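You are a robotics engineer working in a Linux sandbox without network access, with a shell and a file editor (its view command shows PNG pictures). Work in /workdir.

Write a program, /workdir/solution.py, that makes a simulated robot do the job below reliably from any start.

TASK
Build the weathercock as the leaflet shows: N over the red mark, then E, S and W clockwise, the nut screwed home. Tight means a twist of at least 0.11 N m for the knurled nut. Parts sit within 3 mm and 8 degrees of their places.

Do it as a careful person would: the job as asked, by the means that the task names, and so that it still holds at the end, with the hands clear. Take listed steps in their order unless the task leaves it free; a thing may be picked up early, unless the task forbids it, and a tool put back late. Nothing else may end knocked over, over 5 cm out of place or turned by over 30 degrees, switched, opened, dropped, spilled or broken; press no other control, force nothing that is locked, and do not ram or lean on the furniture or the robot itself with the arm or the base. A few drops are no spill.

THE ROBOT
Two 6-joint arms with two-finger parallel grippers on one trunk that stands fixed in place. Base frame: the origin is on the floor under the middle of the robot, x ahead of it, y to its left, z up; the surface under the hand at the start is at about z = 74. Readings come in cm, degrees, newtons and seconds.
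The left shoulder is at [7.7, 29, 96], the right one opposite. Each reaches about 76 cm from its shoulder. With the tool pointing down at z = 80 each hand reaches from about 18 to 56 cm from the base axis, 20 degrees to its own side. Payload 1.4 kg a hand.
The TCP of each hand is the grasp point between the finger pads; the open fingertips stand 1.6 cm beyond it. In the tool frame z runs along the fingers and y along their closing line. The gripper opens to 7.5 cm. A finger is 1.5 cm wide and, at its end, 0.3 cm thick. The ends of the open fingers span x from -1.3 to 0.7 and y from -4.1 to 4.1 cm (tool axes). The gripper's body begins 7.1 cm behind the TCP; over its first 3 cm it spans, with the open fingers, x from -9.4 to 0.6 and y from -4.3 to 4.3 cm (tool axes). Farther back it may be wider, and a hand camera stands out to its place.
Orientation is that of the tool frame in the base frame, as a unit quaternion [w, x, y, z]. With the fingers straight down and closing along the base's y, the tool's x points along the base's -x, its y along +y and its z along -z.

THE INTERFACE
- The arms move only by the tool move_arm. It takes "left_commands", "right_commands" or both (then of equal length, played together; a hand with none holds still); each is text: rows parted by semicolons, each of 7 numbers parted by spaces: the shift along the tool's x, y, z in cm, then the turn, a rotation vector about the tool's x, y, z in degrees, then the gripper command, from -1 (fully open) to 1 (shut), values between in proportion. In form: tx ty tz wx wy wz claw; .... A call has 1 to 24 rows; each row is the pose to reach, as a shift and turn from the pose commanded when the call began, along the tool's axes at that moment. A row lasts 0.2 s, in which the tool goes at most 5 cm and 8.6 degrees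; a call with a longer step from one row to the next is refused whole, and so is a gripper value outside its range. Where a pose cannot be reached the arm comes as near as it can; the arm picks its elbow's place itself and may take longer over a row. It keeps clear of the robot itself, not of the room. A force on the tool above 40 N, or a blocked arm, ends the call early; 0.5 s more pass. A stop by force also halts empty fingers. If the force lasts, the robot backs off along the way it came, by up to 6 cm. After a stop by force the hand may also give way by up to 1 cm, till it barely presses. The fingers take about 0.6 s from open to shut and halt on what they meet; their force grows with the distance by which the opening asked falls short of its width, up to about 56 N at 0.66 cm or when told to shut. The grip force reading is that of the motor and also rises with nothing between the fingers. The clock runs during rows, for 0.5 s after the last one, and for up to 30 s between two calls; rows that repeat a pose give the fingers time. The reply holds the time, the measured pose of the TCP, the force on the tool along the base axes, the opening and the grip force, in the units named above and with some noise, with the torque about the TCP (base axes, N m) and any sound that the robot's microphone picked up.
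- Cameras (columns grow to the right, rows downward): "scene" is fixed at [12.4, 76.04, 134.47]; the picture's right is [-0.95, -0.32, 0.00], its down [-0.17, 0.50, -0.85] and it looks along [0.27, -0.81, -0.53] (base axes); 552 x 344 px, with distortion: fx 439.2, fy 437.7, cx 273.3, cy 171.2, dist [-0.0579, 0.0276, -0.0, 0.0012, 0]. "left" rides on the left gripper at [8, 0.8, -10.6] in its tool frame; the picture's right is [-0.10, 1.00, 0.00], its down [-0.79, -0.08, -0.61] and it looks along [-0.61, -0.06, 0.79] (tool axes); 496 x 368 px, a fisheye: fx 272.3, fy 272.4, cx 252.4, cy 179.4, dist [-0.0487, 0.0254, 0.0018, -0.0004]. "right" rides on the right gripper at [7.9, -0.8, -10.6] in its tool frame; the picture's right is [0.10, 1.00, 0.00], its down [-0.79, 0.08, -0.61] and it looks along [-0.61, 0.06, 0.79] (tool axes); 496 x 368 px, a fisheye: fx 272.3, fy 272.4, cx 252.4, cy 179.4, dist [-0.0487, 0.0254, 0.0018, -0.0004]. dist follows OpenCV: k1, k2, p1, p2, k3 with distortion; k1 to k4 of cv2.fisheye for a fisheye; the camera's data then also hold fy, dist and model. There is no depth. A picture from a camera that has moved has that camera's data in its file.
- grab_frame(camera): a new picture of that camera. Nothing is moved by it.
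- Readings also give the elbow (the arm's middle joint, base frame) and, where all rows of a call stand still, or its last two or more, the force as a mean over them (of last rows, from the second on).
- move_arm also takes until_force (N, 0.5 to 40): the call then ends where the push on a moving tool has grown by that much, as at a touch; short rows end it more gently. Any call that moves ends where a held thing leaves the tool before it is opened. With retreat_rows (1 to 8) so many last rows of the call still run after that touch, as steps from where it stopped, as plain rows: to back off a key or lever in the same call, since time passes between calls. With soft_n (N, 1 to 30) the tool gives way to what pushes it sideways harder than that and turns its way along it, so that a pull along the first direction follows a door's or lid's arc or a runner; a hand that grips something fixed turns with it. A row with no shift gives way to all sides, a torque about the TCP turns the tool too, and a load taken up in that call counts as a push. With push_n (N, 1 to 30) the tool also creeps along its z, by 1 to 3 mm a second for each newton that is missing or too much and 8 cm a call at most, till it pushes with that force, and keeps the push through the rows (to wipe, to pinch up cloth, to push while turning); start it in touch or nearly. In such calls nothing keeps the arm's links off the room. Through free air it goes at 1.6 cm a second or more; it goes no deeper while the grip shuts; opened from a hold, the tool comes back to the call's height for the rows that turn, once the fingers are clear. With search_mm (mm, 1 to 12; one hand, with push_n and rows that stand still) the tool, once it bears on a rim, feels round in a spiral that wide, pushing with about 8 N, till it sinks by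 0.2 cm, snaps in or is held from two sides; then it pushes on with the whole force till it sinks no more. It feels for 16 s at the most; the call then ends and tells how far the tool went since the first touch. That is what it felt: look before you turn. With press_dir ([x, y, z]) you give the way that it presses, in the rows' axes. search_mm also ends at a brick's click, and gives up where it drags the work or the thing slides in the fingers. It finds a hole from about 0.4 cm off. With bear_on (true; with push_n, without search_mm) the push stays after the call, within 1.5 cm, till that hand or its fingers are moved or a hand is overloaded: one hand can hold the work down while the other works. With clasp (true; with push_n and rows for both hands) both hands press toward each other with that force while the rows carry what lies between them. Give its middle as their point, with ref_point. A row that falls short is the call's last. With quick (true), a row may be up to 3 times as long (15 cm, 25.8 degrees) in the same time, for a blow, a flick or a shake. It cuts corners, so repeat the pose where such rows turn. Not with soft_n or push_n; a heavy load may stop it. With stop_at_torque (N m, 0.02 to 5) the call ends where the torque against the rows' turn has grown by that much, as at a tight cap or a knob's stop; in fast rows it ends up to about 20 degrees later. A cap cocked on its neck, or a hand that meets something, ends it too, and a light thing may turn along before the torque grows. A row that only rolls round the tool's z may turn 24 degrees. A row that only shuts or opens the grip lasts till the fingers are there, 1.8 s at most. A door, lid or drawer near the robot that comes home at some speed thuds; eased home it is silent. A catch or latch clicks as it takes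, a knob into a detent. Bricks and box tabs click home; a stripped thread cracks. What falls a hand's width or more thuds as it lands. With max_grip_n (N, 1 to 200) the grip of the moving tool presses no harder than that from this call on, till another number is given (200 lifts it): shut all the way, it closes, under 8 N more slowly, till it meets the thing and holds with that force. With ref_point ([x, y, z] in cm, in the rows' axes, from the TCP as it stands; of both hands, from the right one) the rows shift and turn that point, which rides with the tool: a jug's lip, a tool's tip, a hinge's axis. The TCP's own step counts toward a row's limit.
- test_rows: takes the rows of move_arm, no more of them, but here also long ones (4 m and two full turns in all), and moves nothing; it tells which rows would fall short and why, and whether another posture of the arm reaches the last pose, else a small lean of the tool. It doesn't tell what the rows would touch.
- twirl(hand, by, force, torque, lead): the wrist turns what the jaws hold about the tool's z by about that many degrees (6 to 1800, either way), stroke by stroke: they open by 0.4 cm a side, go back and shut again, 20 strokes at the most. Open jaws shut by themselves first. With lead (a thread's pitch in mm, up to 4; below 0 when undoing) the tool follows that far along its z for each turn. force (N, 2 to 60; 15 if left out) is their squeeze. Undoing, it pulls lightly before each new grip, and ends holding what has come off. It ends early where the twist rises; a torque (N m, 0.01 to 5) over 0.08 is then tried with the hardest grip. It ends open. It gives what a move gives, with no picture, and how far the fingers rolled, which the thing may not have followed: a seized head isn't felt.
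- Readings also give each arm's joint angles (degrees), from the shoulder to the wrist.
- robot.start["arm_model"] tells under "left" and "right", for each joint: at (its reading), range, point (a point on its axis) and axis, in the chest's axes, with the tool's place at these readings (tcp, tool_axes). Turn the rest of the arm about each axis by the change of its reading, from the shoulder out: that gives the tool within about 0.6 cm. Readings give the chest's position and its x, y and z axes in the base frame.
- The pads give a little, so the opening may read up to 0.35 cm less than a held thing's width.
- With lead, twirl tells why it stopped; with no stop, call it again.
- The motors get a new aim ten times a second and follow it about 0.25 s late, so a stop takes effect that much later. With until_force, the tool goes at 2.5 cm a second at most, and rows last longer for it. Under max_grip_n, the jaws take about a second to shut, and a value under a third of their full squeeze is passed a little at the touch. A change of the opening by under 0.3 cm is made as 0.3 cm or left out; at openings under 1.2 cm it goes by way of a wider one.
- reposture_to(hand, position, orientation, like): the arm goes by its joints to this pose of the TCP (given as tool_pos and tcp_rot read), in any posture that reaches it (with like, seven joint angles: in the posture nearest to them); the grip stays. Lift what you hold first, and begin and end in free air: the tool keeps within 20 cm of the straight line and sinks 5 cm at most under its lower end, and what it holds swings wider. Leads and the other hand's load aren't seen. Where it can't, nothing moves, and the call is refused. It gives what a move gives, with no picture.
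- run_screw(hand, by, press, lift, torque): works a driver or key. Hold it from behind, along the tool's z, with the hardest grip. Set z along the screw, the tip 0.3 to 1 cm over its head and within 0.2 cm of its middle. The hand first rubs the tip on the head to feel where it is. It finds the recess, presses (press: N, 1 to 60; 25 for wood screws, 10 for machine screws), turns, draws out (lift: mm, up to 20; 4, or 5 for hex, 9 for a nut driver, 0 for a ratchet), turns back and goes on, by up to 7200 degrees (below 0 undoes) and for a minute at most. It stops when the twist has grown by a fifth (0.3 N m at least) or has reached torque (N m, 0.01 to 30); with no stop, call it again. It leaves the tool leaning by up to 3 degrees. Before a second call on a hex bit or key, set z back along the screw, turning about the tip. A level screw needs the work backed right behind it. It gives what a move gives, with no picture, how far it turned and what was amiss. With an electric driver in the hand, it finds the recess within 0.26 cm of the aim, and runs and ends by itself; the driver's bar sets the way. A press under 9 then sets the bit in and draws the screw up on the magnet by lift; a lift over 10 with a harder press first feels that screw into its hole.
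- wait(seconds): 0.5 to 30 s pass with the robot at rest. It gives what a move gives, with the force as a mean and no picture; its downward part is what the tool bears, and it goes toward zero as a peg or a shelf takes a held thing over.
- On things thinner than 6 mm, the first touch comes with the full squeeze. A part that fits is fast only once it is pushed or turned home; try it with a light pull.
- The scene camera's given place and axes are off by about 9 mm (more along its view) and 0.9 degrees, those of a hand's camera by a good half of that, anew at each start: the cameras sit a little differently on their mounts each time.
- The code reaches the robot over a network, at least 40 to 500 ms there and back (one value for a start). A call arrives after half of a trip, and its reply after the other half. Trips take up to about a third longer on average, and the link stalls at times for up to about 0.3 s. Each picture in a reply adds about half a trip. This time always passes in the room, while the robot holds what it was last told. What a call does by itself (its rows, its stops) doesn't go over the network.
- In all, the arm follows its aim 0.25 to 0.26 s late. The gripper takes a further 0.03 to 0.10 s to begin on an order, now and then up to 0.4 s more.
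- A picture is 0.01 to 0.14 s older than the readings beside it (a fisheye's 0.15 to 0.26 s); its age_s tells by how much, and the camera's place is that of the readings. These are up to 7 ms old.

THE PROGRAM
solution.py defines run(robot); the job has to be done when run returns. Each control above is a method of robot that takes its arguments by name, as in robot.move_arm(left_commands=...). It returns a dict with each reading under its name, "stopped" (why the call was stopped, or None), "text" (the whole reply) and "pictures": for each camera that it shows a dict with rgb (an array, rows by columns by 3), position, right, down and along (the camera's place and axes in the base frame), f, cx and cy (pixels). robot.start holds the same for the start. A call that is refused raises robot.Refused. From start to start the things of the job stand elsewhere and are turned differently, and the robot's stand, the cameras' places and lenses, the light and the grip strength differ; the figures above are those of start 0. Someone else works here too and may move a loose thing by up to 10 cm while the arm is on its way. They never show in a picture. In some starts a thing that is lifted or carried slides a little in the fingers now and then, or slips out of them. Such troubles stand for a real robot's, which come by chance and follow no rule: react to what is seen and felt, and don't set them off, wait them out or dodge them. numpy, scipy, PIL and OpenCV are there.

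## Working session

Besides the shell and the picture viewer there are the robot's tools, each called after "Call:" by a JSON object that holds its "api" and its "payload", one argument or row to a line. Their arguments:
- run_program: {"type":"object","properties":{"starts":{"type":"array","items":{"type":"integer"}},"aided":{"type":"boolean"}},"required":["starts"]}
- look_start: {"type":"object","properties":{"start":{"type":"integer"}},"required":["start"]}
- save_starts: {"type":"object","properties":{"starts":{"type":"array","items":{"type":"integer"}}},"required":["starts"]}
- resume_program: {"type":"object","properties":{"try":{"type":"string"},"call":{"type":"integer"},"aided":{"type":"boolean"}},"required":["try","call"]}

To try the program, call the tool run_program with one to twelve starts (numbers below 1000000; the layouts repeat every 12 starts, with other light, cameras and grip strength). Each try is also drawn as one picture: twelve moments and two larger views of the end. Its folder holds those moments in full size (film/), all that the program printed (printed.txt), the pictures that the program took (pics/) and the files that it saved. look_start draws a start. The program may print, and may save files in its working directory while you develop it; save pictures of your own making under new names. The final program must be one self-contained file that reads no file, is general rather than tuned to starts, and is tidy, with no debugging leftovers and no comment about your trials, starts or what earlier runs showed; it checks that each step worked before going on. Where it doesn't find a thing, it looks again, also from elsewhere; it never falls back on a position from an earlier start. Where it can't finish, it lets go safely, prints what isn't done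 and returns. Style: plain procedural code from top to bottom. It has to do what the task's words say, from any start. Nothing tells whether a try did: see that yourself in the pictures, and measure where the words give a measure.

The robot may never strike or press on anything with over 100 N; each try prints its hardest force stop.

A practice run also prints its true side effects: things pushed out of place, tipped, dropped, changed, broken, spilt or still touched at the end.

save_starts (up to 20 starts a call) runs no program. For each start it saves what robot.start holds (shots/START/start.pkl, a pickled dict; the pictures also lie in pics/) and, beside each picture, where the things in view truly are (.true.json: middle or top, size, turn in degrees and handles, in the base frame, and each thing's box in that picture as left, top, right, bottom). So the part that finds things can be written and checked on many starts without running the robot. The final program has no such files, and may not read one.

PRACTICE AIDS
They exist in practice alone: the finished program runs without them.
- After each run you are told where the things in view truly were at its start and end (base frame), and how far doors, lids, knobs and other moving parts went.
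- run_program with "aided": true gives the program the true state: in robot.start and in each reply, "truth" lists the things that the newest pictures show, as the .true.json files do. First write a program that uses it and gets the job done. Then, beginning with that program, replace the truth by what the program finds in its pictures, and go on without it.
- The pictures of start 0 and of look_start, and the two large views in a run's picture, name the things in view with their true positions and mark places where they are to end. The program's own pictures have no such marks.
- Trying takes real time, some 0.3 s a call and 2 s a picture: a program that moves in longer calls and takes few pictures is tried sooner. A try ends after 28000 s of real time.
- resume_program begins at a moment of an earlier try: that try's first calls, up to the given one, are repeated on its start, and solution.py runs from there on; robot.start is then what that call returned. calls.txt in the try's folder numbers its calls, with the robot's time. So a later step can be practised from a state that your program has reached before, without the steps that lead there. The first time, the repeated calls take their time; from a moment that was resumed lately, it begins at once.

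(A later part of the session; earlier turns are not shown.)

Call:
{"api": "run_program", "payload": {
  "starts": [0]
}}

```text
start 0: the program ran to its end; ended at 20 s after 17 calls; force stops 0; side effects: none; picture: runs/003_start0/film.png
truly, at the start (base frame, cm): large copper ball middle [54.5, 34.2, 76.3], turned -177.0 degrees; compass hub middle [29.0, -3.4, 75.5], turned -35.0 degrees; north arm middle [60.9, 13.8, 74.6], turned 27.0 degrees; east arm middle [44.9, 14.4, 74.6], turned -1.0 degrees; south arm middle [34.9, 16.6, 74.6], turned -29.0 degrees; west arm middle [43.0, -3.2, 74.6], turned -67.0 degrees; small copper ball middle [47.5, -29.6, 75.6], turned 73.0 degrees; bearing ring middle [55.6, -23.0, 74.4], turned -138.0 degrees; wind arrow middle [27.9, -21.9, 75.2], turned 45.0 degrees; copper cockerel middle [64.9, -26.6, 79.1], turned -64.0 degrees; knurled nut middle [59.1, -15.2, 74.6], turned -43.0 degrees; weathercock foot middle [54.0, -4.0, 83.8], turned -90.0 degrees
truly, at the end (base frame, cm): large copper ball middle [54.5, 34.2, 76.3], turned -177.0 degrees; compass hub middle [29.0, -3.4, 75.5], turned -35.0 degrees; north arm middle [60.9, 13.8, 74.6], turned 27.0 degrees; east arm middle [44.9, 14.4, 74.6], turned -1.0 degrees; south arm middle [34.9, 16.6, 74.6], turned -29.0 degrees; west arm middle [43.0, -3.2, 74.6], turned -67.0 degrees; small copper ball middle [47.5, -29.6, 75.6], turned 73.0 degrees; bearing ring middle [55.6, -23.0, 74.4], turned -138.0 degrees; wind arrow middle [27.9, -21.9, 75.2], turned 45.0 degrees; copper cockerel middle [64.9, -26.6, 79.1], turned -64.0 degrees; knurled nut middle [59.1, -15.2, 74.6], turned -43.0 degrees; weathercock foot middle [54.0, -4.0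, 83.8], turned -90.0 degrees
t_force: [1.8, 0.2, -0.5]
right_mean force: [1.86, -0.02, -0.59]
right_torque: [-0.02, 0.01, -0.01]
right_finger_gap: 7.49
right_gripper_force: 0.1
right_joint angles: [-9.3, 4.5, 0.0, 96.1, 79.8, 90.0, -9.1]
right_elbow: [9.99, -30.7, 122.29]
left joints allow a turn about the tool's z of: [130.0, -100.0]
chest position: [0.0, 0.01, 96.0]
chest axes: [[1.0, 0.0, 0.0], [0.0, 1.0, 0.0], [0.0, 0.0, 1.0]] ['stopped', 'text', 'time', 'left_tool_pos', 'left_tcp_rot', 'left_contact_force', 'left_mean force', 'left_torque', 'left_finger_gap', 'left_gripper_force', 'left_joint angles', 'left_elbow', 'right_tool_pos', 'right_tcp_rot', 'right_contact_force', 'right_mean force', 'right_torque', 'right_finger_gap', 'right_gripper_force', 'right_joint angles', 'right_elbow', "left joints allow a turn about the tool's z of", 'chest position', 'chest axes', 'pictures'] []
taken ['stopped', 'text', 'taken', 'pictures']
cmd [ 45.  15. 106.] 
 time: 19.4
left_tool_pos: [48.1, 24.55, 103.8]
left_tcp_rot: [0.131, -0.003, 0.991, 0.002]
left_contact_force: [-2.5, -0.7, -1.1]
left_torque: [0.04, 0.0, 0.01]
left_finger_gap: 7.49
left_gripper_force: 0.1
left_joint angles: [7.5, 36.6, 0.0, 41.4, 87.1, 92.2, 7.5]
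left_elbow: [23.58, 27.7, 117.2]
left hand out of reach, approached as far as the arm can: row 6 (row 6: joint 4 at its end (1 is at the shoulder); short by 2.8 cm and 7.0 degrees)
right_tool_pos: [30.27, -34.67, 99.73]
right_tcp_rot: [-0.004, 0.002, 1.0, 0.001]
right_contact_force: [1.9, -0.1, -0.5]
right_torque: [-0.02, 0.0, 0.0]
right_finger_gap: 7.49
right_gripper_force: 0.0
right_joint angles: [-9.3, 4.5, 0.0, 96.1, 79.8, 90.0, -9.1]
right_elbow: [9.99, -30.7, 122.29]
left joints allow a turn about the tool's z of: [130.0, -110.0]
chest position: [0.0, 0.01, 96.0]
chest axes: [[1.0, 0.0, 0.0], [0.0, 1.0, 0.0], [0.0, 0.0, 1.0]] ['stopped', 'text', 'time', 'left_tool_pos', 'left_tcp_rot', 'left_contact_force', 'left_torque', 'left_finger_gap', 'left_gripper_force', 'left_joint angles', 'left_elbow', 'left hand out of reach, approached as far as the arm can', 'right_tool_pos', 'right_tcp_rot', 'right_contact_force', 'right_torque', 'right_finger_gap', 'right_gripper_force', 'right_joint angles', 'right_elbow', "left joints allow a turn about the tool's z of", 'chest position', 'chest axes', 'pictures'] []
left hand would fall short: row 1 (row 1: joint 4 at its end (1 is at the shoulder); short by 44.1 cm and 0.0 degrees; no clear posture reaches the last pose from here)
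```

```bash
cd /workdir; ls runs/003_start0 runs/003_start0/*/; cat runs/003_start0/calls.txt | cut -c1-200; head -c 6000 runs/003_start0/printed.txt; grep -n "reach\|^cmd\|left_tool_pos" runs/003_start0/printed.txt
```

```text
runs/003_start0:
calls.txt
film
film.png
pics
printed.txt
solution.py

runs/003_start0/film/:
00_0s.png
01_0s.png
02_5s.png
03_5s.png
04_5s.png
05_10s.png
06_10s.png
07_17s.png
08_17s.png
09_17s.png
10_20s.png
11_20s.png

runs/003_start0/pics/:
000_left.json
000_left.png
000_right.json
000_right.png
000_scene.json
000_scene.png
003_left.json
003_left.png
006_left.json
006_left.png
008_left.json
008_left.png
011_left.json
011_left.png
013_left.json
013_left.png
015_left.json
015_left.png
018_left.json
018_left.png
1 2.3 s move_arm
2 4.7 s move_arm
3 5.1 s grab_frame
4 7.2 s move_arm
5 7.6 s grab_frame
6 8.9 s move_arm
7 9.3 s grab_frame
8 10.4 s move_arm
9 10.8 s grab_frame
10 11.9 s move_arm
11 12.3 s grab_frame
12 14.2 s move_arm
13 14.6 s grab_frame
14 16.9 s move_arm
15 17.3 s grab_frame
16 19.4 s move_arm
17 19.8 s test_rows
['Refused', 'start']
cmd [ 30. -35. 100.] 
 time: 2.3
left_tool_pos: [30.79, 12.74, 98.53]
left_tcp_rot: [0.001, 0.003, 1.0, -0.005]
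left_contact_force: [0.2, 0.3, -0.6]
left_mean force: [0.32, -0.22, 0.11]
left_torque: [0.02, -0.01, -0.01]
left_finger_gap: 7.49
left_gripper_force: 0.1
left_joint angles: [30.4, 14.4, 0.0, 87.1, 78.1, 89.5, 30.1]
left_elbow: [13.39, 25.7, 121.59]
right_tool_pos: [30.28, -34.63, 99.68]
right_tcp_rot: [-0.004, 0.001, 1.0, 0.001]
right_contact_force: [2.4, -0.7, -0.3]
right_mean force: [1.01, 0.35, -1.0]
right_torque: [0.0, -0.01, -0.04]
right_finger_gap: 7.49
right_gripper_force: 0.0
right_joint angles: [-9.2, 4.6, 0.0, 96.1, 79.8, 90.0, -9.0]
right_elbow: [9.99, -30.7, 122.29]
right joints allow a turn about the tool's z of: [130.0, -110.0]
chest position: [0.0, 0.01, 96.0]
chest axes: [[1.0, 0.0, 0.0], [0.0, 1.0, 0.0], [0.0, 0.0, 1.0]] ['stopped', 'text', 'time', 'left_tool_pos', 'left_tcp_rot', 'left_contact_force', 'left_mean force', 'left_torque', 'left_finger_gap', 'left_gripper_force', 'left_joint angles', 'left_elbow', 'right_tool_pos', 'right_tcp_rot', 'right_contact_force', 'right_mean force', 'right_torque', 'right_finger_gap', 'right_gripper_force', 'right_joint angles', 'right_elbow', "right joints allow a turn about the tool's z of", 'chest position', 'chest axes', 'pictures'] []
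cmd [ 45.   5. 106.] 
 time: 4.7
left_tool_pos: [44.99, 5.11, 106.47]
left_tcp_rot: [0.261, -0.004, 0.965, -0.006]
left_contact_force: [-0.1, 1.6, 0.8]
left_mean force: [-1.36, 1.84, -0.9]
left_torque: [-0.07, 0.03, -0.01]
left_finger_gap: 7.49
left_gripper_force: 0.0
left_joint angles: [35.7, 34.3, 0.0, 41.2, 78.7, 106.6, 32.3]
left_elbow: [19.69, 20.09, 117.82]
right_tool_pos: [30.28, -34.64, 99.69]
right_tcp_rot: [-0.004, 0.001, 1.0, 0.001]
right_contact_force: [1.2, 1.6, -1.1]
right_mean force: [1.45, 0.63, -0.98]
right_torque: [0.01, -0.05, -0.03]
right_finger_gap: 7.49
right_gripper_force: 0.0
right_joint angles: [-9.2, 4.6, 0.0, 96.1, 79.8, 90.0, -9.0]
right_elbow: [9.99, -30.7, 122.29]
left joints allow a turn about the tool's z of: [150.0, -80.0]
chest position: [0.0, 0.01, 96.0]
chest axes: [[1.0, 0.0, 0.0], [0.0, 1.0, 0.0], [0.0, 0.0, 1.0]] ['stopped', 'text', 'time', 'left_tool_pos', 'left_tcp_rot', 'left_contact_force', 'left_mean force', 'left_torque', 'left_finger_gap', 'left_gripper_force', 'left_joint angles', 'left_elbow', 'right_tool_pos', 'right_tcp_rot', 'right_contact_force', 'right_mean force', 'right_torque', 'right_finger_gap', 'right_gripper_force', 'right_joint angles', 'right_elbow', "left joints allow a turn about the tool's z of", 'chest position', 'chest axes', 'pictures'] []
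taken ['stopped', 'text', 'taken', 'pictures']
cmd [ 56.   4. 104.] 
 time: 7.2
left_tool_pos: [55.72, 3.8, 104.62]
left_tcp_rot: [0.423, -0.002, 0.906, -0.009]
left_contact_force: [-2.5, 2.6, -0.4]
left_mean force: [-3.36, 1.37, -0.81]
left_torque: [-0.06, 0.04, 0.0]
left_finger_gap: 7.49
left_gripper_force: 0.0
left_joint angles: [33.1, 37.2, 0.0, 50.7, 46.8, 114.0, 23.3]
left_elbow: [21.08, 20.2, 116.98]
right_tool_pos: [30.28, -34.64, 99.7]
right_tcp_rot: [-0.004, 0.002, 1.0, 0.001]
right_contact_force: [2.1, 0.8, -0.8]
right_mean force: [1.68, 0.85, -0.63]
right_torque: [-0.04, -0.05, -0.05]
right_finger_gap: 7.49
right_gripper_force: 0.0
right_joint angles: [-9.2, 4.5, 0.0, 96.1, 79.8, 90.0, -9.0]
right_elbow: [9.99, -30.7, 122.29]
left joints allow a turn about the tool's z of: [140.0, -90.0]
chest position: [0.0, 0.01, 96.0]
chest axes: [[1.0, 0.0, 0.0], [0.0, 1.0, 0.0], [0.0, 0.0, 1.0]] ['stopped', 'text', 'time', 'left_tool_pos', 'left_tcp_rot', 'left_contact_force', 'left_mean force', 'left_torque', 'left_finger_gap', 'left_gripper_force', 'left_joint angles', 'left_elbow', 'right_tool_pos', 'right_tcp_rot', 'right_contact_force', 'right_mean force', 'right_torque', 'right_finger_gap', 'right_gripper_force', 'right_joint angles', 'right_elbow', "left joints allow a turn about the tool's z of", 'chest position', 'chest axes', 'pictures'] []
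taken ['stopped', 'text', 'taken', 'pictures']
cmd [ 62.   3. 104.] 
 time: 8.9
left_tool_pos: [59.39, 3.2, 103.85]
left_tcp_rot: [0.422, -0.002, 0.907, 0.001]
left_contact_force: [-3.1, 2.2, -1.1]
left_torque: [-0.03, -0.09, 0.03]
left_finger_gap: 7.49
left_gripper_force: 0.0
left_joint angles: [31.7, 56.8, 0.0, 16.8, 61.3, 113.9, 21.9]
left_elbow: [26.49, 17.29, 110.5]
left hand out of reach, approached as far as the arm can: row 2 (row 2: the arm can't take that pose from this posture; short by 0.5 cm and 0.0 degrees)
right_tool_pos: [30.28, -34.65, 99.7]
right_tcp_rot: [-0.004, 0.002, 1.0, 0.001]
right_contact_force: [1.8, 0.9, -0.3]
right_torque: [0.0, -0.03, -0.05]
right_finger_gap: 7.49
right_gripper_force: 0.0
right_joint angles: [-9.2, 4.5, 0.0, 96.1, 79.8, 90.0, -9.1]
right_elbow: [9.99, -30.7, 122.29]
left joints allow a turn about the tool's z of: [0.0, -10.0]
chest position: [0.0, 0.01, 96.0]
chest axes: [[1.0, 0.0, 0.0], [0.0, 1.0, 0.0], [0.0, 0.0, 1.0]] ['stopped', 'text', 'time', 'left_tool_pos', 'left_tcp_rot', 'left_contact_force', 'left_torque', 'left_finger_gap', 'left_gripper_force', 'left_joint angles', 'left_elbow', 'left hand out of reach, approached as far as the arm can', 'right_tool_pos', 'right_tcp_rot', 'right_contact_force', 'right_torque', 'right_finger_gap', 'right_gripper_force', 'right_joint angles', 'right_elbow', "left joints allow a turn about the tool's z of", 'chest position', 'chest axes', 'pictures'] []
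taken ['stopped', 'text', 'taken', 'pictures']
cmd [ 63.  -4. 104.] 
 time: 10.4
left_tool_pos: [59.48, 3.06, 104.1]
left_tcp_rot: [0.426, -0.003, 0.905, -0.001]
left_contact_force: [0.5, 0.8, 1.2]
left_torque: [-0.01, -0.03, 0.03]
left_finger_gap: 7.49
left_gripper_force: 0.1
left_joint angles: [31.8, 57.9, 0.0, 14.3, 62.0, 113.9, 21.9]
left_elbow: [26.69, 17.2, 109.99]
left hand out of reach, approached as far as the arm can: row 1 (row 1: the arm can't take that pose from this 2:cmd [ 30. -35. 100.] 
4:left_tool_pos: [30.79, 12.74, 98.53]
24:chest axes: [[1.0, 0.0, 0.0], [0.0, 1.0, 0.0], [0.0, 0.0, 1.0]] ['stopped', 'text', 'time', 'left_tool_pos', 'left_tcp_rot', 'left_contact_force', 'left_mean force', 'left_torque', 'left_finger_gap', 'left_gripper_force', 'left_joint angles', 'left_elbow', 'right_tool_pos', 'right_tcp_rot', 'right_contact_force', 'right_mean force', 'right_torque', 'right_finger_gap', 'right_gripper_force', 'right_joint angles', 'right_elbow', "right joints allow a turn about the tool's z of", 'chest position', 'chest axes', 'pictures'] []
25:cmd [ 45.   5. 106.] 
27:left_tool_pos: [44.99, 5.11, 106.47]
47:chest axes: [[1.0, 0.0, 0.0], [0.0, 1.0, 0.0], [0.0, 0.0, 1.0]] ['stopped', 'text', 'time', 'left_tool_pos', 'left_tcp_rot', 'left_contact_force', 'left_mean force', 'left_torque', 'left_finger_gap', 'left_gripper_force', 'left_joint angles', 'left_elbow', 'right_tool_pos', 'right_tcp_rot', 'right_contact_force', 'right_mean force', 'right_torque', 'right_finger_gap', 'right_gripper_force', 'right_joint angles', 'right_elbow', "left joints allow a turn about the tool's z of", 'chest position', 'chest axes', 'pictures'] []
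49:cmd [ 56.   4. 104.] 
51:left_tool_pos: [55.72, 3.8, 104.62]
71:chest axes: [[1.0, 0.0, 0.0], [0.0, 1.0, 0.0], [0.0, 0.0, 1.0]] ['stopped', 'text', 'time', 'left_tool_pos', 'left_tcp_rot', 'left_contact_force', 'left_mean force', 'left_torque', 'left_finger_gap', 'left_gripper_force', 'left_joint angles', 'left_elbow', 'right_tool_pos', 'right_tcp_rot', 'right_contact_force', 'right_mean force', 'right_torque', 'right_finger_gap', 'right_gripper_force', 'right_joint angles', 'right_elbow', "left joints allow a turn about the tool's z of", 'chest position', 'chest axes', 'pictures'] []
73:cmd [ 62.   3. 104.] 
75:left_tool_pos: [59.39, 3.2, 103.85]
83:left hand out of reach, approached as far as the arm can: row 2 (row 2: the arm can't take that pose from this posture; short by 0.5 cm and 0.0 degrees)
94:chest axes: [[1.0, 0.0, 0.0], [0.0, 1.0, 0.0], [0.0, 0.0, 1.0]] ['stopped', 'text', 'time', 'left_tool_pos', 'left_tcp_rot', 'left_contact_force', 'left_torque', 'left_finger_gap', 'left_gripper_force', 'left_joint angles', 'left_elbow', 'left hand out of reach, approached as far as the arm can', 'right_tool_pos', 'right_tcp_rot', 'right_contact_force', 'right_torque', 'right_finger_gap', 'right_gripper_force', 'right_joint angles', 'right_elbow', "left joints allow a turn about the tool's z of", 'chest position', 'chest axes', 'pictures'] []
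96:cmd [ 63.  -4. 104.] 
98:left_tool_pos: [59.48, 3.06, 104.1]
106:left hand out of reach, approached as far as the arm can: row 1 (row 1: the arm can't take that pose from this posture; short by 2.0 cm and 1.0 degrees)
117:chest axes: [[1.0, 0.0, 0.0], [0.0, 1.0, 0.0], [0.0, 0.0, 1.0]] ['stopped', 'text', 'time', 'left_tool_pos', 'left_tcp_rot', 'left_contact_force', 'left_torque', 'left_finger_gap', 'left_gripper_force', 'left_joint angles', 'left_elbow', 'left hand out of reach, approached as far as the arm can', 'right_tool_pos', 'right_tcp_rot', 'right_contact_force', 'right_torque', 'right_finger_gap', 'right_gripper_force', 'right_joint angles', 'right_elbow', "left joints allow a turn about the tool's z of", 'chest position', 'chest axes', 'pictures'] []
119:cmd [ 63. -11. 104.] 
121:left_tool_pos: [59.4, 2.87, 104.09]
129:left hand out of reach, approached as far as the arm can: row 1 (row 1: the arm can't take that pose from this posture; short by 2.2 cm and 0.0 degrees)
140:chest axes: [[1.0, 0.0, 0.0], [0.0, 1.0, 0.0], [0.0, 0.0, 1.0]] ['stopped', 'text', 'time', 'left_tool_pos', 'left_tcp_rot', 'left_contact_force', 'left_torque', 'left_finger_gap', 'left_gripper_force', 'left_joint angles', 'left_elbow', 'left hand out of reach, approached as far as the arm can', 'right_tool_pos', 'right_tcp_rot', 'right_contact_force', 'right_torque', 'right_finger_gap', 'right_gripper_force', 'right_joint angles', 'right_elbow', "left joints allow a turn about the tool's z of", 'chest position', 'chest axes', 'pictures'] []
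142:cmd [ 63. -11.  98.] 
144:left_tool_pos: [58.86, 2.84, 96.91]
164:chest axes: [[1.0, 0.0, 0.0], [0.0, 1.0, 0.0], [0.0, 0.0, 1.0]] ['stopped', 'text', 'time', 'left_tool_pos', 'left_tcp_rot', 'left_contact_force', 'left_mean force', 'left_torque', 'left_finger_gap', 'left_gripper_force', 'left_joint angles', 'left_elbow', 'right_tool_pos', 'right_tcp_rot', 'right_contact_force', 'right_mean force', 'right_torque', 'right_finger_gap', 'right_gripper_force', 'right_joint angles', 'right_elbow', "left joints allow a turn about the tool's z of", 'chest position', 'chest axes', 'pictures'] []
166:cmd [63.  3. 98.] 
168:left_tool_pos: [58.76, 17.13, 97.31]
188:chest axes: [[1.0, 0.0, 0.0], [0.0, 1.0, 0.0], [0.0, 0.0, 1.0]] ['stopped', 'text', 'time', 'left_tool_pos', 'left_tcp_rot', 'left_contact_force', 'left_mean force', 'left_torque', 'left_finger_gap', 'left_gripper_force', 'left_joint angles', 'left_elbow', 'right_tool_pos', 'right_tcp_rot', 'right_contact_force', 'right_mean force', 'right_torque', 'right_finger_gap', 'right_gripper_force', 'right_joint angles', 'right_elbow', "left joints allow a turn about the tool's z of", 'chest position', 'chest axes', 'pictures'] []
190:cmd [ 45.  15. 106.] 
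192:left_tool_pos: [48.1, 24.55, 103.8]
200:left hand out of reach, approached as far as the arm can: row 6 (row 6: joint 4 at its end (1 is at the shoulder); short by 2.8 cm and 7.0 degrees)
211:chest axes: [[1.0, 0.0, 0.0], [0.0, 1.0, 0.0], [0.0, 0.0, 1.0]] ['stopped', 'text', 'time', 'left_tool_pos', 'left_tcp_rot', 'left_contact_force', 'left_torque', 'left_finger_gap', 'left_gripper_force', 'left_joint angles', 'left_elbow', 'left hand out of reach, approached as far as the arm can', 'right_tool_pos', 'right_tcp_rot', 'right_contact_force', 'right_torque', 'right_finger_gap', 'right_gripper_force', 'right_joint angles', 'right_elbow', "left joints allow a turn about the tool's z of", 'chest position', 'chest axes', 'pictures'] []
212:left hand would fall short: row 1 (row 1: joint 4 at its end (1 is at the shoulder); short by 44.1 cm and 0.0 degrees; no clear posture reaches the last pose from here)
```

View /workdir/runs/003_start0/film.png

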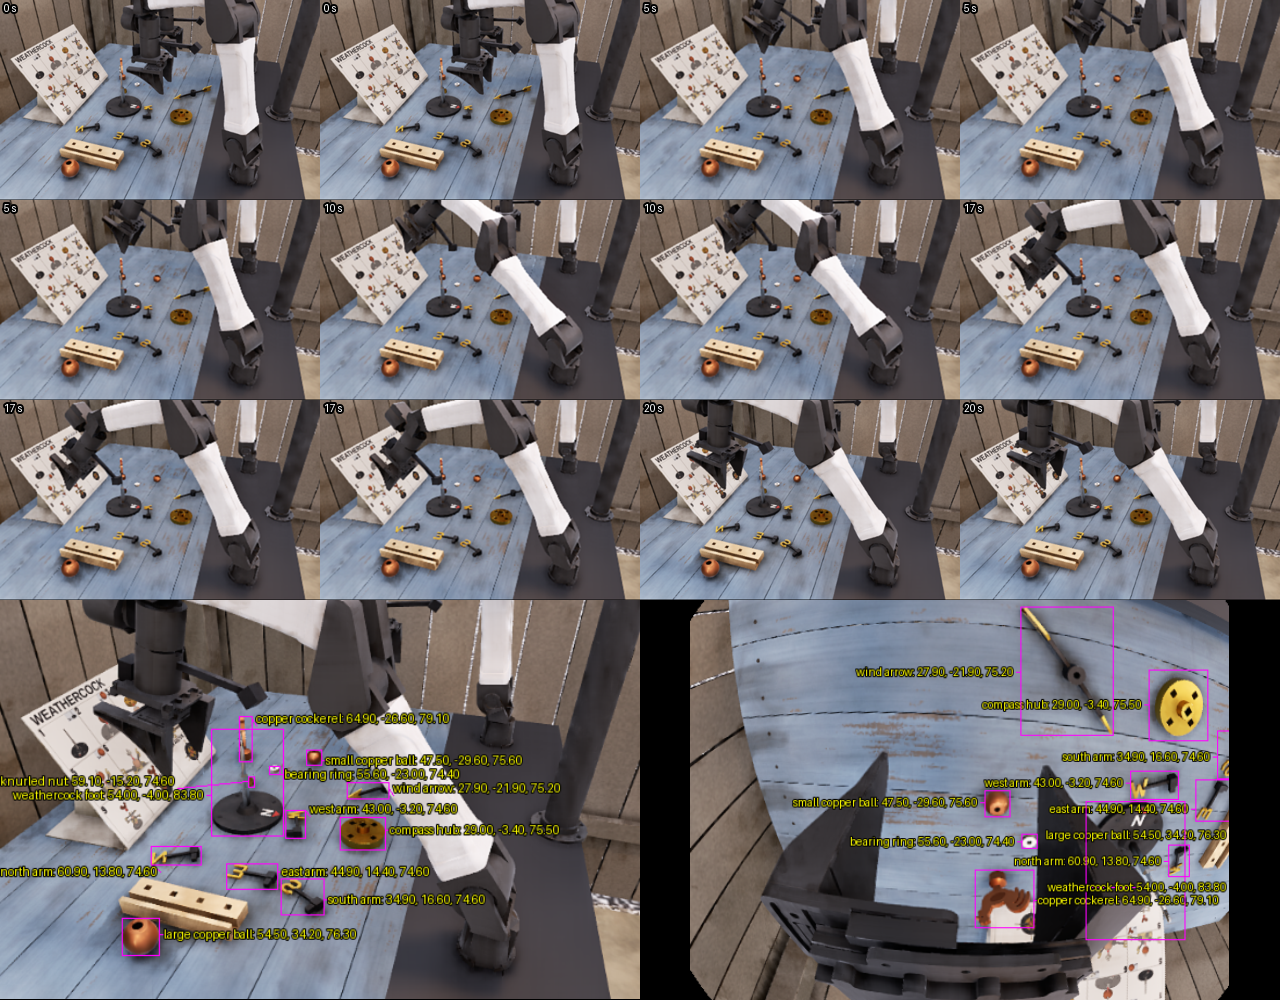

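```bash
cd /workdir; python3 -c "
import cv2,numpy as np
ims=[cv2.imread(f'runs/003_start0/pics/{n}_left.png')[::-1,::-1] for n in ['003','006','008','013','015','018']]
cv2.imwrite('v/a.png',np.vstack([np.hstack(ims[:3]),np.hstack(ims[3:])]))
"
```

```text
(no output)
```

View /workdir/v/a.png

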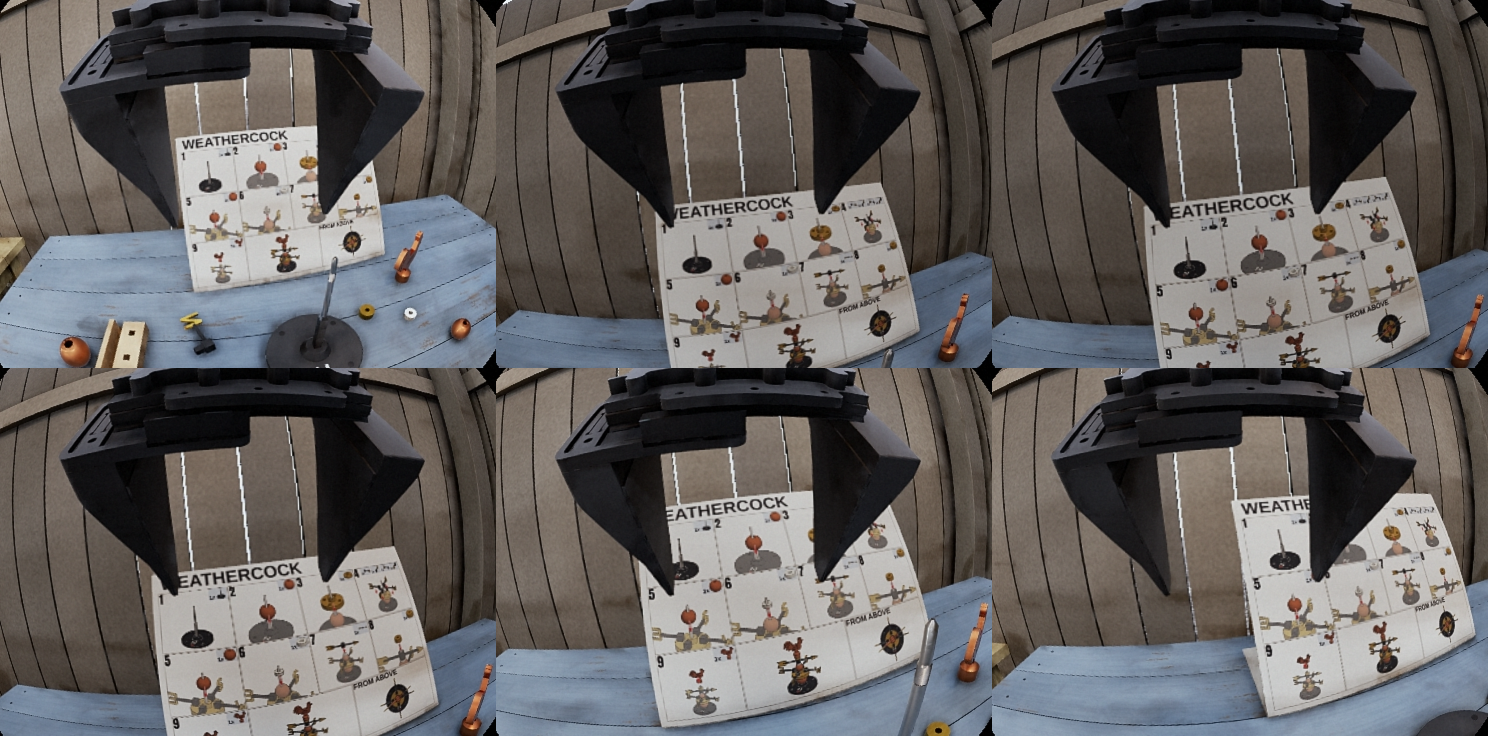

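```bash
cd /workdir; python3 -c "
import cv2,numpy as np
a=cv2.imread('runs/003_start0/pics/015_left.png')[::-1,::-1][110:368,140:490]
b=cv2.imread('runs/003_start0/pics/013_left.png')[::-1,::-1][165:368,140:490]
cv2.imwrite('v/a.png',cv2.resize(np.vstack([b,a]),None,fx=3.5,fy=3.5,interpolation=cv2.INTER_CUBIC))
"
```

```text
(no output)
```

View /workdir/v/a.png

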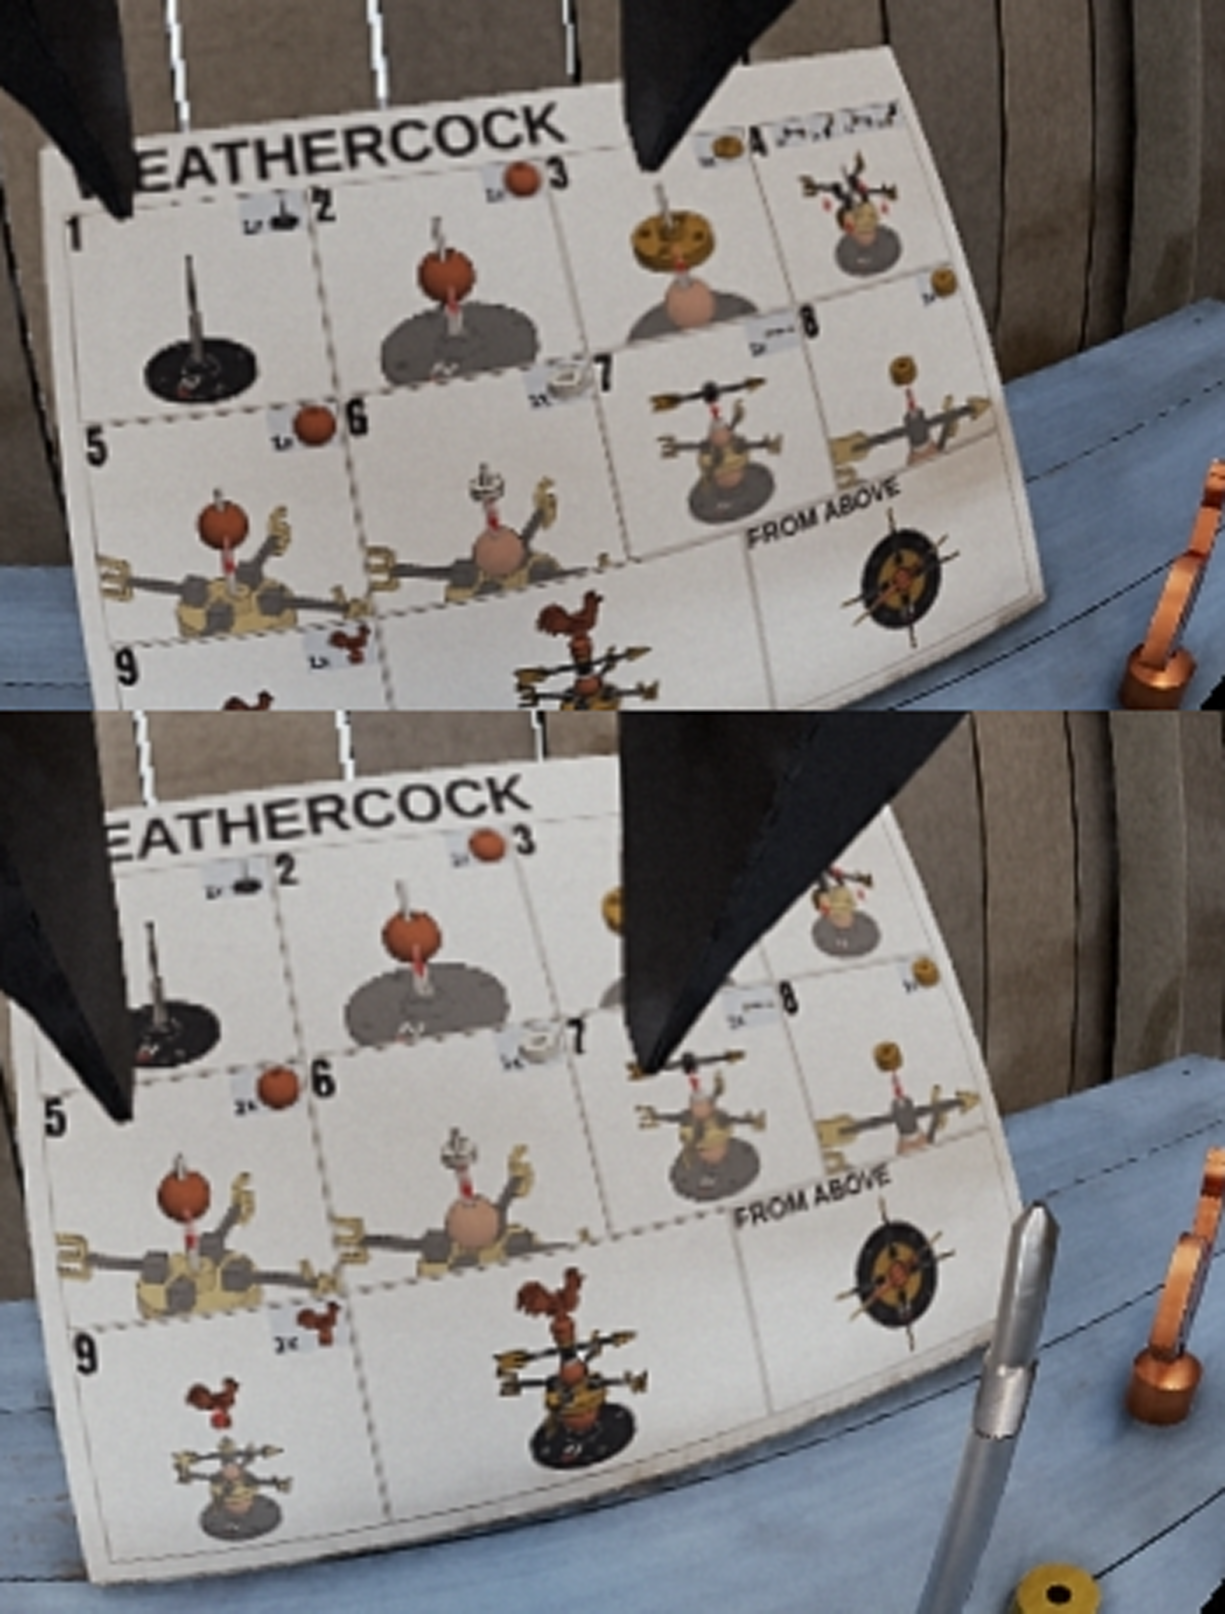

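```bash
cd /workdir; cat > kin.py <<'E'
import numpy as np, pickle
from scipy.spatial.transform import Rotation as Rot
def rv(w): return Rot.from_rotvec(w).as_matrix()
def zero_model(m,chest=np.array([0,0,96.])):
    idx=[0,1,3,4,5,6]
    P=[np.array(m['point'][i])+chest for i in idx]; A=[np.array(m['axis'][i])/np.linalg.norm(m['axis'][i]) for i in idx]
    q=np.array(m['at'])[idx]
    t=np.array(m['tcp'])+chest; R=np.array(m['tool_axes']).T
    tgt=np.array([0,0,0,0,90,0.])
    for j in range(5,-1,-1):
        M=rv(A[j]*np.radians(tgt[j]-q[j]))
        for k in range(j+1,6):
            P[k]=P[j]+M@(P[k]-P[j]); A[k]=M@A[k]
        t=P[j]+M@(t-P[j]); R=M@R
    return np.array(P),np.array(A),t,R
if __name__=='__main__':
    np.set_printoptions(precision=3,suppress=True)
    for i in [0,3,5]:
        s=pickle.load(open(f'shots/{i}/start.pkl','rb'))
        for h in ['left','right']:
            P,A,t,R=zero_model(s['arm_model'][h])
            print(i,h,np.hstack([P,A]),t,R,sep='\n')
            print(np.array(s['arm_model'][h]['tcp'])+[0,0,96]-s[h+'_tool_pos'])
            if i: break
E
python3 kin.py; python3 - <<'E'
import pickle,numpy as np
from scipy.spatial.transform import Rotation as Rot
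np.set_printoptions(precision=3,suppress=True)
for i in range(12):
    s=pickle.load(open(f'/workdir/shots/{i}/start.pkl','rb'))
    for h in ['left','right']:
        c=s['pictures'][h]; q=s[h+'_tcp_rot']; R=Rot.from_quat([q[1],q[2],q[3],q[0]]).as_matrix()
        print(i,h,R.T@(c['position']-s[h+'_tool_pos']),R.T@c['right'],R.T@c['along'],c['f'],c['cx'],c['cy'],c['dist'])
E
```

```text
0
left
[[  6.     30.     91.91    0.      0.     -1.   ]
 [  7.995  29.999  96.     -0.      1.      0.   ]
 [  8.     29.996 122.402  -0.      1.     -0.   ]
 [  2.002  29.998 146.9    -0.      1.      0.   ]
 [ -1.952  30.001 154.294  -1.     -0.     -0.   ]
 [  2.002  29.997 157.831   0.      0.     -1.   ]]
[  6.401  29.995 170.928]
[[ 1. -0. -0.]
 [ 0.  1. -0.]
 [ 0.  0.  1.]]
[-0.01  0.01 -0.01]
0
right
[[  6.    -30.     91.91    0.      0.      1.   ]
 [  8.002 -29.999  96.     -0.      1.      0.   ]
 [  8.004 -29.994 122.404  -0.      1.     -0.   ]
 [  2.008 -29.997 146.903  -0.      1.     -0.   ]
 [ -1.942 -29.999 154.304   1.      0.      0.   ]
 [  2.015 -30.004 157.834  -0.     -0.      1.   ]]
[  6.413 -29.998 170.933]
[[ 1. -0. -0.]
 [ 0.  1. -0.]
 [ 0.  0.  1.]]
[0.01 0.02 0.  ]
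3
left
[[  6.     30.     91.91    0.      0.     -1.   ]
 [  7.998  29.999  96.      0.      1.      0.   ]
 [  7.997  29.995 122.396   0.      1.     -0.   ]
 [  1.989  29.998 146.899   0.      1.      0.   ]
 [ -1.962  29.996 154.304  -1.      0.     -0.   ]
 [  1.991  30.    157.83    0.      0.     -1.   ]]
[  6.393  30.    170.928]
[[ 1.  0. -0.]
 [ 0.  1. -0.]
 [ 0.  0.  1.]]
[ 0.    0.01 -0.02]
5
left
[[  6.     30.     91.91    0.      0.     -1.   ]
 [  7.998  29.993  96.      0.      1.      0.   ]
 [  7.999  30.001 122.401   0.      1.     -0.   ]
 [  2.003  30.001 146.905   0.      1.      0.   ]
 [ -1.943  30.007 154.3    -1.      0.      0.   ]
 [  2.004  30.005 157.835  -0.      0.     -1.   ]]
[  6.411  29.999 170.929]
[[ 1.  0.  0.]
 [-0.  1. -0.]
 [-0.  0.  1.]]
[-0.01  0.01  0.01]
0 left [  7.955   0.806 -10.589] [-0.098  0.995  0.002] [-0.61  -0.061  0.79 ] 272.3 252.4 179.4 [-0.049  0.025  0.002 -0.   ]
0 right [  7.955  -0.765 -10.588] [0.096 0.995 0.   ] [-0.609  0.059  0.791] 272.3 252.4 179.4 [-0.049  0.025  0.002 -0.   ]
1 left [  7.971   0.75  -10.604] [-0.097  0.995  0.001] [-0.61 -0.06  0.79] 272.3 252.4 179.4 [-0.049  0.025  0.002 -0.   ]
1 right [  7.915  -0.783 -10.611] [ 0.097  0.995 -0.002] [-0.609  0.061  0.791] 272.3 252.4 179.4 [-0.049  0.025  0.002 -0.   ]
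2 left [  7.886   0.752 -10.579] [-0.098  0.995  0.   ] [-0.609 -0.06   0.791] 272.3 252.4 179.4 [-0.049  0.025  0.002 -0.   ]
2 right [  7.938  -0.776 -10.568] [ 0.098  0.995 -0.001] [-0.609  0.061  0.791] 272.3 252.4 179.4 [-0.049  0.025  0.002 -0.   ]
3 left [  7.941   0.836 -10.596] [-0.097  0.995  0.001] [-0.61 -0.06  0.79] 272.3 252.4 179.4 [-0.049  0.025  0.002 -0.   ]
3 right [  7.965  -0.793 -10.614] [ 0.1    0.995 -0.001] [-0.61   0.062  0.79 ] 272.3 252.4 179.4 [-0.049  0.025  0.002 -0.   ]
4 left [  7.911   0.824 -10.6  ] [-0.1    0.995  0.001] [-0.61  -0.062  0.79 ] 272.3 252.4 179.4 [-0.049  0.025  0.002 -0.   ]
4 right [  7.973  -0.729 -10.58 ] [ 0.097  0.995 -0.001] [-0.609  0.06   0.791] 272.3 252.4 179.4 [-0.049  0.025  0.002 -0.   ]
5 left [  7.949   0.752 -10.605] [-0.098  0.995 -0.001] [-0.609 -0.06   0.791] 272.3 252.4 179.4 [-0.049  0.025  0.002 -0.   ]
5 right [  7.95   -0.752 -10.582] [0.097 0.995 0.001] [-0.61   0.059  0.79 ] 272.3 252.4 179.4 [-0.049  0.025  0.002 -0.   ]
6 left [  7.994   0.754 -10.595] [-0.1    0.995 -0.   ] [-0.61  -0.061  0.79 ] 272.3 252.4 179.4 [-0.049  0.025  0.002 -0.   ]
6 right [  7.909  -0.827 -10.593] [ 0.096  0.995 -0.   ] [-0.609  0.059  0.791] 272.3 252.4 179.4 [-0.049  0.025  0.002 -0.   ]
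7 left [  8.018   0.782 -10.593] [-0.099  0.995  0.   ] [-0.61  -0.061  0.79 ] 272.3 252.4 179.4 [-0.049  0.025  0.002 -0.   ]
7 right [  7.993  -0.795 -10.584] [0.096 0.995 0.   ] [-0.609  0.059  0.791] 272.3 252.4 179.4 [-0.049  0.025  0.002 -0.   ]
8 left [  7.955   0.727 -10.616] [-0.097  0.995  0.001] [-0.608 -0.06   0.792] 272.3 252.4 179.4 [-0.049  0.025  0.002 -0.   ]
8 right [  7.922  -0.831 -10.597] [0.099 0.995 0.002] [-0.608  0.059  0.792] 272.3 252.4 179.4 [-0.049  0.025  0.002 -0.   ]
9 left [  7.942   0.726 -10.619] [-0.096  0.995 -0.001] [-0.609 -0.058  0.791] 272.3 252.4 179.4 [-0.049  0.025  0.002 -0.   ]
9 right [  7.932  -0.794 -10.614] [0.098 0.995 0.   ] [-0.608  0.06   0.791] 272.3 252.4 179.4 [-0.049  0.025  0.002 -0.   ]
10 left [  7.877   0.738 -10.613] [-0.098  0.995  0.001] [-0.608 -0.06   0.792] 272.3 252.4 179.4 [-0.049  0.025  0.002 -0.   ]
10 right [  7.902  -0.798 -10.599] [ 0.097  0.995 -0.001] [-0.609  0.061  0.791] 272.3 252.4 179.4 [-0.049  0.025  0.002 -0.   ]
11 left [  7.891   0.784 -10.602] [-0.098  0.995  0.001] [-0.61  -0.061  0.79 ] 272.3 252.4 179.4 [-0.049  0.025  0.002 -0.   ]
11 right [  7.931  -0.778 -10.636] [ 0.099  0.995 -0.   ] [-0.61   0.061  0.79 ] 272.3 252.4 179.4 [-0.049  0.025  0.002 -0.   ]
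```

```bash
cd /workdir; cat > kin.py <<'E'
import numpy as np
from scipy.spatial.transform import Rotation as Rot
def rx(a): a=np.radians(a); c,s=np.cos(a),np.sin(a); return np.array([[1,0,0],[0,c,-s],[0,s,c]])
def ry(a): a=np.radians(a); c,s=np.cos(a),np.sin(a); return np.array([[c,0,s],[0,1,0],[-s,0,c]])
def rz(a): a=np.radians(a); c,s=np.cos(a),np.sin(a); return np.array([[c,-s,0],[s,c,0],[0,0,1]])
def quat(q): return Rot.from_quat([q[1],q[2],q[3],q[0]]).as_matrix()
DOWN=np.diag([-1.,1,-1])
SIDE={'left':1,'right':-1}
LO=np.array([-148,-88,2,-88,2,-118.]);HI=np.array([173,118,175,88,178,118.])
def fk(h,q,all=False):
    s=SIDE[h]
    A=rz(-s*q[0]); p1=np.array([6,30*s,96.])+A@[2,0,0]
    B=A@ry(q[1]); p2=p1+B@[0,0,26.4]
    C=B@ry(q[2]); p3=p2+C@[-6,0,24.5]
    D=C@ry(q[3]); p4=p3+D@[0,0,7.4]
    E=D@rx(-s*(q[4]-90)); R=E@rz(-s*q[5]); p=p4+R@[4.4,0,16.63]
    if all: return [p1,p2,p3,p4,p],[A,B,C,D,E,R]
    return p,R
def ik(h,p,R):
    s=SIDE[h]
    w=p-R@[4.4,0,16.63]-[6,30*s,96]
    a=np.degrees(np.arctan2(w[1],w[0]))
    M=rz(-a)@R
    th=np.degrees(np.arctan2(M[0,2],M[2,2])); 
    if th<-30: th+=360
    b=-np.degrees(np.arcsin(np.clip(M[1,2],-1,1))); c=np.degrees(np.arctan2(M[1,0],M[1,1]))
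    r=np.hypot(w[0],w[1])-2-7.4*np.sin(np.radians(th)); z=w[2]-7.4*np.cos(np.radians(th))
    L1,L2=26.4,np.hypot(6,24.5); d=np.hypot(r,z)
    ce=(d*d-L1*L1-L2*L2)/(2*L1*L2)
    if abs(ce)>1: return None
    e=np.degrees(np.arccos(ce))
    q1=np.degrees(np.arctan2(r,z)-np.arctan2(L2*np.sin(np.radians(e)),L1+L2*ce))
    q2=e+np.degrees(np.arctan2(6,24.5))
    return np.array([-s*a,q1,q2,th-q1-q2,90-s*b,-s*c])
def margin(q):
    if q is None: return -99
    return min((q-LO).min(),(HI-q).min(),q[2]-13.76-15)
if __name__=='__main__':
    import pickle
    np.set_printoptions(precision=2,suppress=True,linewidth=200)
    s=pickle.load(open('shots/0/start.pkl','rb'))
    for h in SIDE:
        q=np.array(s['arm_model'][h]['at'])[[0,1,3,4,5,6]]
        p,R=fk(h,q); print(p,s[h+'_tool_pos'],ik(h,p,R),q)
    # min tilt (radial) at distance r from the arm base axis, height z
    print('rows z; cols r',list(range(35,80,5)))
    for z in [75,78,82,86,90,93,96,100,104]:
        row=[]
        for r in range(35,80,5):
            ok=[t for t in range(-30,100,1) if margin(ik('left',np.array([6+r,30,z]),ry(-t)@DOWN))>2]
            row.append('%3d..%3d'%(ok[0],ok[-1]) if ok else '   --   ')
        print(z,' '.join(row))
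E
python3 kin.py
```

```text
[30.78 12.73 98.52] [30.79, 12.72, 98.53] [30.4  14.41 87.12 78.13 89.5  30.13] [30.4  14.41 87.12 78.13 89.5  30.13]
[ 34.84 -18.86  96.1 ] [34.83, -18.88, 96.1] [18.32 16.62 89.7  72.95 89.57 18.31] [18.32 16.62 89.7  72.95 89.57 18.31]
rows z; cols r [35, 40, 45, 50, 55, 60, 65, 70, 75]
75 -30.. 61 -20.. 67  -8.. 72   4.. 78  16.. 84  28.. 91  40.. 99  55.. 99    --   
78 -29.. 65 -19.. 70  -8.. 75   5.. 80  16.. 86  28.. 92  40.. 99  55.. 99  80.. 93
82 -25.. 70 -16.. 74  -6.. 78   6.. 83  18.. 89  29.. 95  41.. 99  55.. 99  75.. 99
86 -21.. 76 -12.. 79  -3.. 83   9.. 87  20.. 92  31.. 98  43.. 99  56.. 99  75.. 99
90 -15.. 83  -8.. 85   1.. 88  12.. 91  23.. 96  34.. 99  46.. 99  58.. 99  76.. 99
93 -11.. 88  -4.. 89   4.. 91  15.. 95  26.. 99  37.. 99  48.. 99  60.. 99  77.. 99
96  -6.. 92   1.. 94   8.. 95  18.. 98  29.. 99  39.. 99  50.. 99  63.. 99  79.. 99
100   1.. 99   7.. 99  13.. 99  23.. 99  33.. 99  44.. 99  54.. 99  66.. 99  83.. 99
104   9.. 99  14.. 99  20.. 99  29.. 99  39.. 99  48.. 99  59.. 99  71.. 99  88.. 99
```

```bash
cd /workdir; cat > explore_lib.py <<'E'
import pickle, cv2
S={}
LOG=[]
def init(robot):
    S['robot']=robot; S['r']=robot.start
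    for h in SIDE:
        S[h]=dict(p=np.array(robot.start[h+'_tool_pos']),R=quat(robot.start[h+'_tcp_rot']),g=-1)
def meas(h): return np.array(S['r'][h+'_tool_pos']),quat(S['r'][h+'_tcp_rot'])
def send(h,poses,g=None,**kw):
    a=S[h]
    if g is not None: a['g']=g
    while poses:
        part,poses=poses[:24],poses[24:]
        rows=[list(a['R'].T@(p-a['p']))+list(Rot.from_matrix(a['R'].T@R).as_rotvec(degrees=True))+[a['g']] for p,R in part]
        r=S['robot'].move_arm(**{h+'_commands':'; '.join(' '.join('%.4f'%x for x in r) for r in rows)},**kw)
        S['r']=r; a['p'],a['R']=part[-1]
        LOG.append(dict(kind='move',h=h,cmd=(a['p'],a['R']),r=dict(r),kw=kw))
        if r['stopped'] or 'out of reach' in r['text']:
            print('STOP',r['stopped'],[l for l in r['text'].split('\n') if 'reach' in l])
            a['p'],a['R']=meas(h); break
    return r
def line(h,p,R=None,g=None,step=2.5,turn=6,hold=2,**kw):
    a=S[h]; p=np.array(p,float); R=a['R'] if R is None else R
    w=Rot.from_matrix(a['R'].T@R).as_rotvec(degrees=True)
    n=max(1,int(np.ceil(max(np.linalg.norm(p-a['p'])/step,np.linalg.norm(w)/turn))))
    poses=[(a['p']+(p-a['p'])*k/n,a['R']@Rot.from_rotvec(w*k/n,degrees=True).as_matrix()) for k in range(1,n+1)]
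    bad=[k for k,x in enumerate(poses) if margin(ik(h,*x))<-3]
    if bad: print('infeasible',h,p,bad,n); return None
    return send(h,poses+poses[-1:]*hold,g,**kw)
def joint(h,p,R,g=None,hold=2):
    a=S[h]; q0=ik(h,a['p'],a['R']); q1=ik(h,np.array(p,float),R)
    if margin(q1)<0: print('infeasible',h,p,q1); return None
    n=1
    while True:
        poses=[fk(h,q0+(q1-q0)*k/n) for k in range(n+1)]
        if all(np.linalg.norm(x[0]-y[0])<3.5 and Rot.from_matrix(x[1].T@y[1]).magnitude()<np.radians(7.5) for x,y in zip(poses,poses[1:])): break
        n+=1
    return send(h,poses[1:]+poses[-1:]*hold,g)
def snap(cam,tag=''):
    r=S['robot'].grab_frame(camera=cam)
    LOG.append(dict(kind='pic',h=cam,tag=tag,pic=r['pictures'][cam],r=dict(S['r']),cmd={h:(S[h]['p'],S[h]['R'],S[h]['g']) for h in SIDE},truth=r.get('truth')))
    return r['pictures'][cam]
def aim(h,p,tilt,az=0,roll=0):
    a=np.degrees(np.arctan2(p[1]-30*SIDE[h],p[0]-6))
    return rz(a+az)@ry(-tilt)@DOWN@rz(roll)
def save():
    pickle.dump(LOG,open('log.pkl','wb'))
E
cat > mk.sh <<'E'
#!/bin/bash
# exploratory build: kin + explore_lib + experiment
( sed '/^if __name__/,$d' kin.py; cat explore_lib.py; cat $1 ) > solution.py
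E
chmod +x mk.sh
cat > e2.py <<'E'
def run(robot):
    init(robot)
    joint('left',[28,40,100],aim('left',[28,40],10))
    h='right'
    joint(h,[40,-20,106],aim(h,[40,-20],35))
    # leaflet
    for p,t,az in [([58,-13,106],50,-10),([66,-14,100],65,-10),([69,-13,96],62,-10),([69,-14,90],62,-15),([69,-13,96],62,-10),([68,-8,104],75,-10),([66,-14,104],70,-10),([50,-20,104],45,0)]:
        joint(h,p,aim(h,p,t,az)); snap(h,'leaf')
    # spindle
    for p,t,az in [([50,-7,100],40,0),([52,-5.5,96],45,0),([51,-6,90],45,0),([51,-6,84],35,0),([51,-6,92],35,0)]:
        line(h,p,aim(h,p,t,az)); snap(h,'spindle')
    joint(h,[35,-25,98],aim(h,[35,-25],10))
    for p,t,az in [([29,-21,84],10,0),([47.5,-29.6,82],10,0),([47.5,-29.6,79],35,0),([55.6,-23,80],35,0),([59,-15,80],35,0),([55,-24,90],35,0),([61,-26,86],45,0),([45,-25,95],20,0),([30,-4,85],10,0),([30,-4,80],35,0),([35,-25,98],10,0)]:
        line(h,p,aim(h,p,t,az)); snap(h,'parts')
    h='left'
    for p,t,az in [([52,33,86],25,0),([54.5,34.2,81],35,0),([50,25,88],15,0),([50,25,83],35,0),([45,14,83],10,0),([46,14,78],10,0),([45,14,79],35,0),([45,14,79],30,50),([45,14,79],30,-50),([35,16.6,80],5,0),([35,16.6,80],30,-40),([45,14,85],20,0),([61,14,81],40,0),([45,14,85],20,0),([42,-3,80],20,0),([35,20,98],10,0)]:
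        line(h,p,aim(h,p,t,az)); snap(h,'arms')
    save()
E
./mk.sh e2.py
```

```text
(no output)
```

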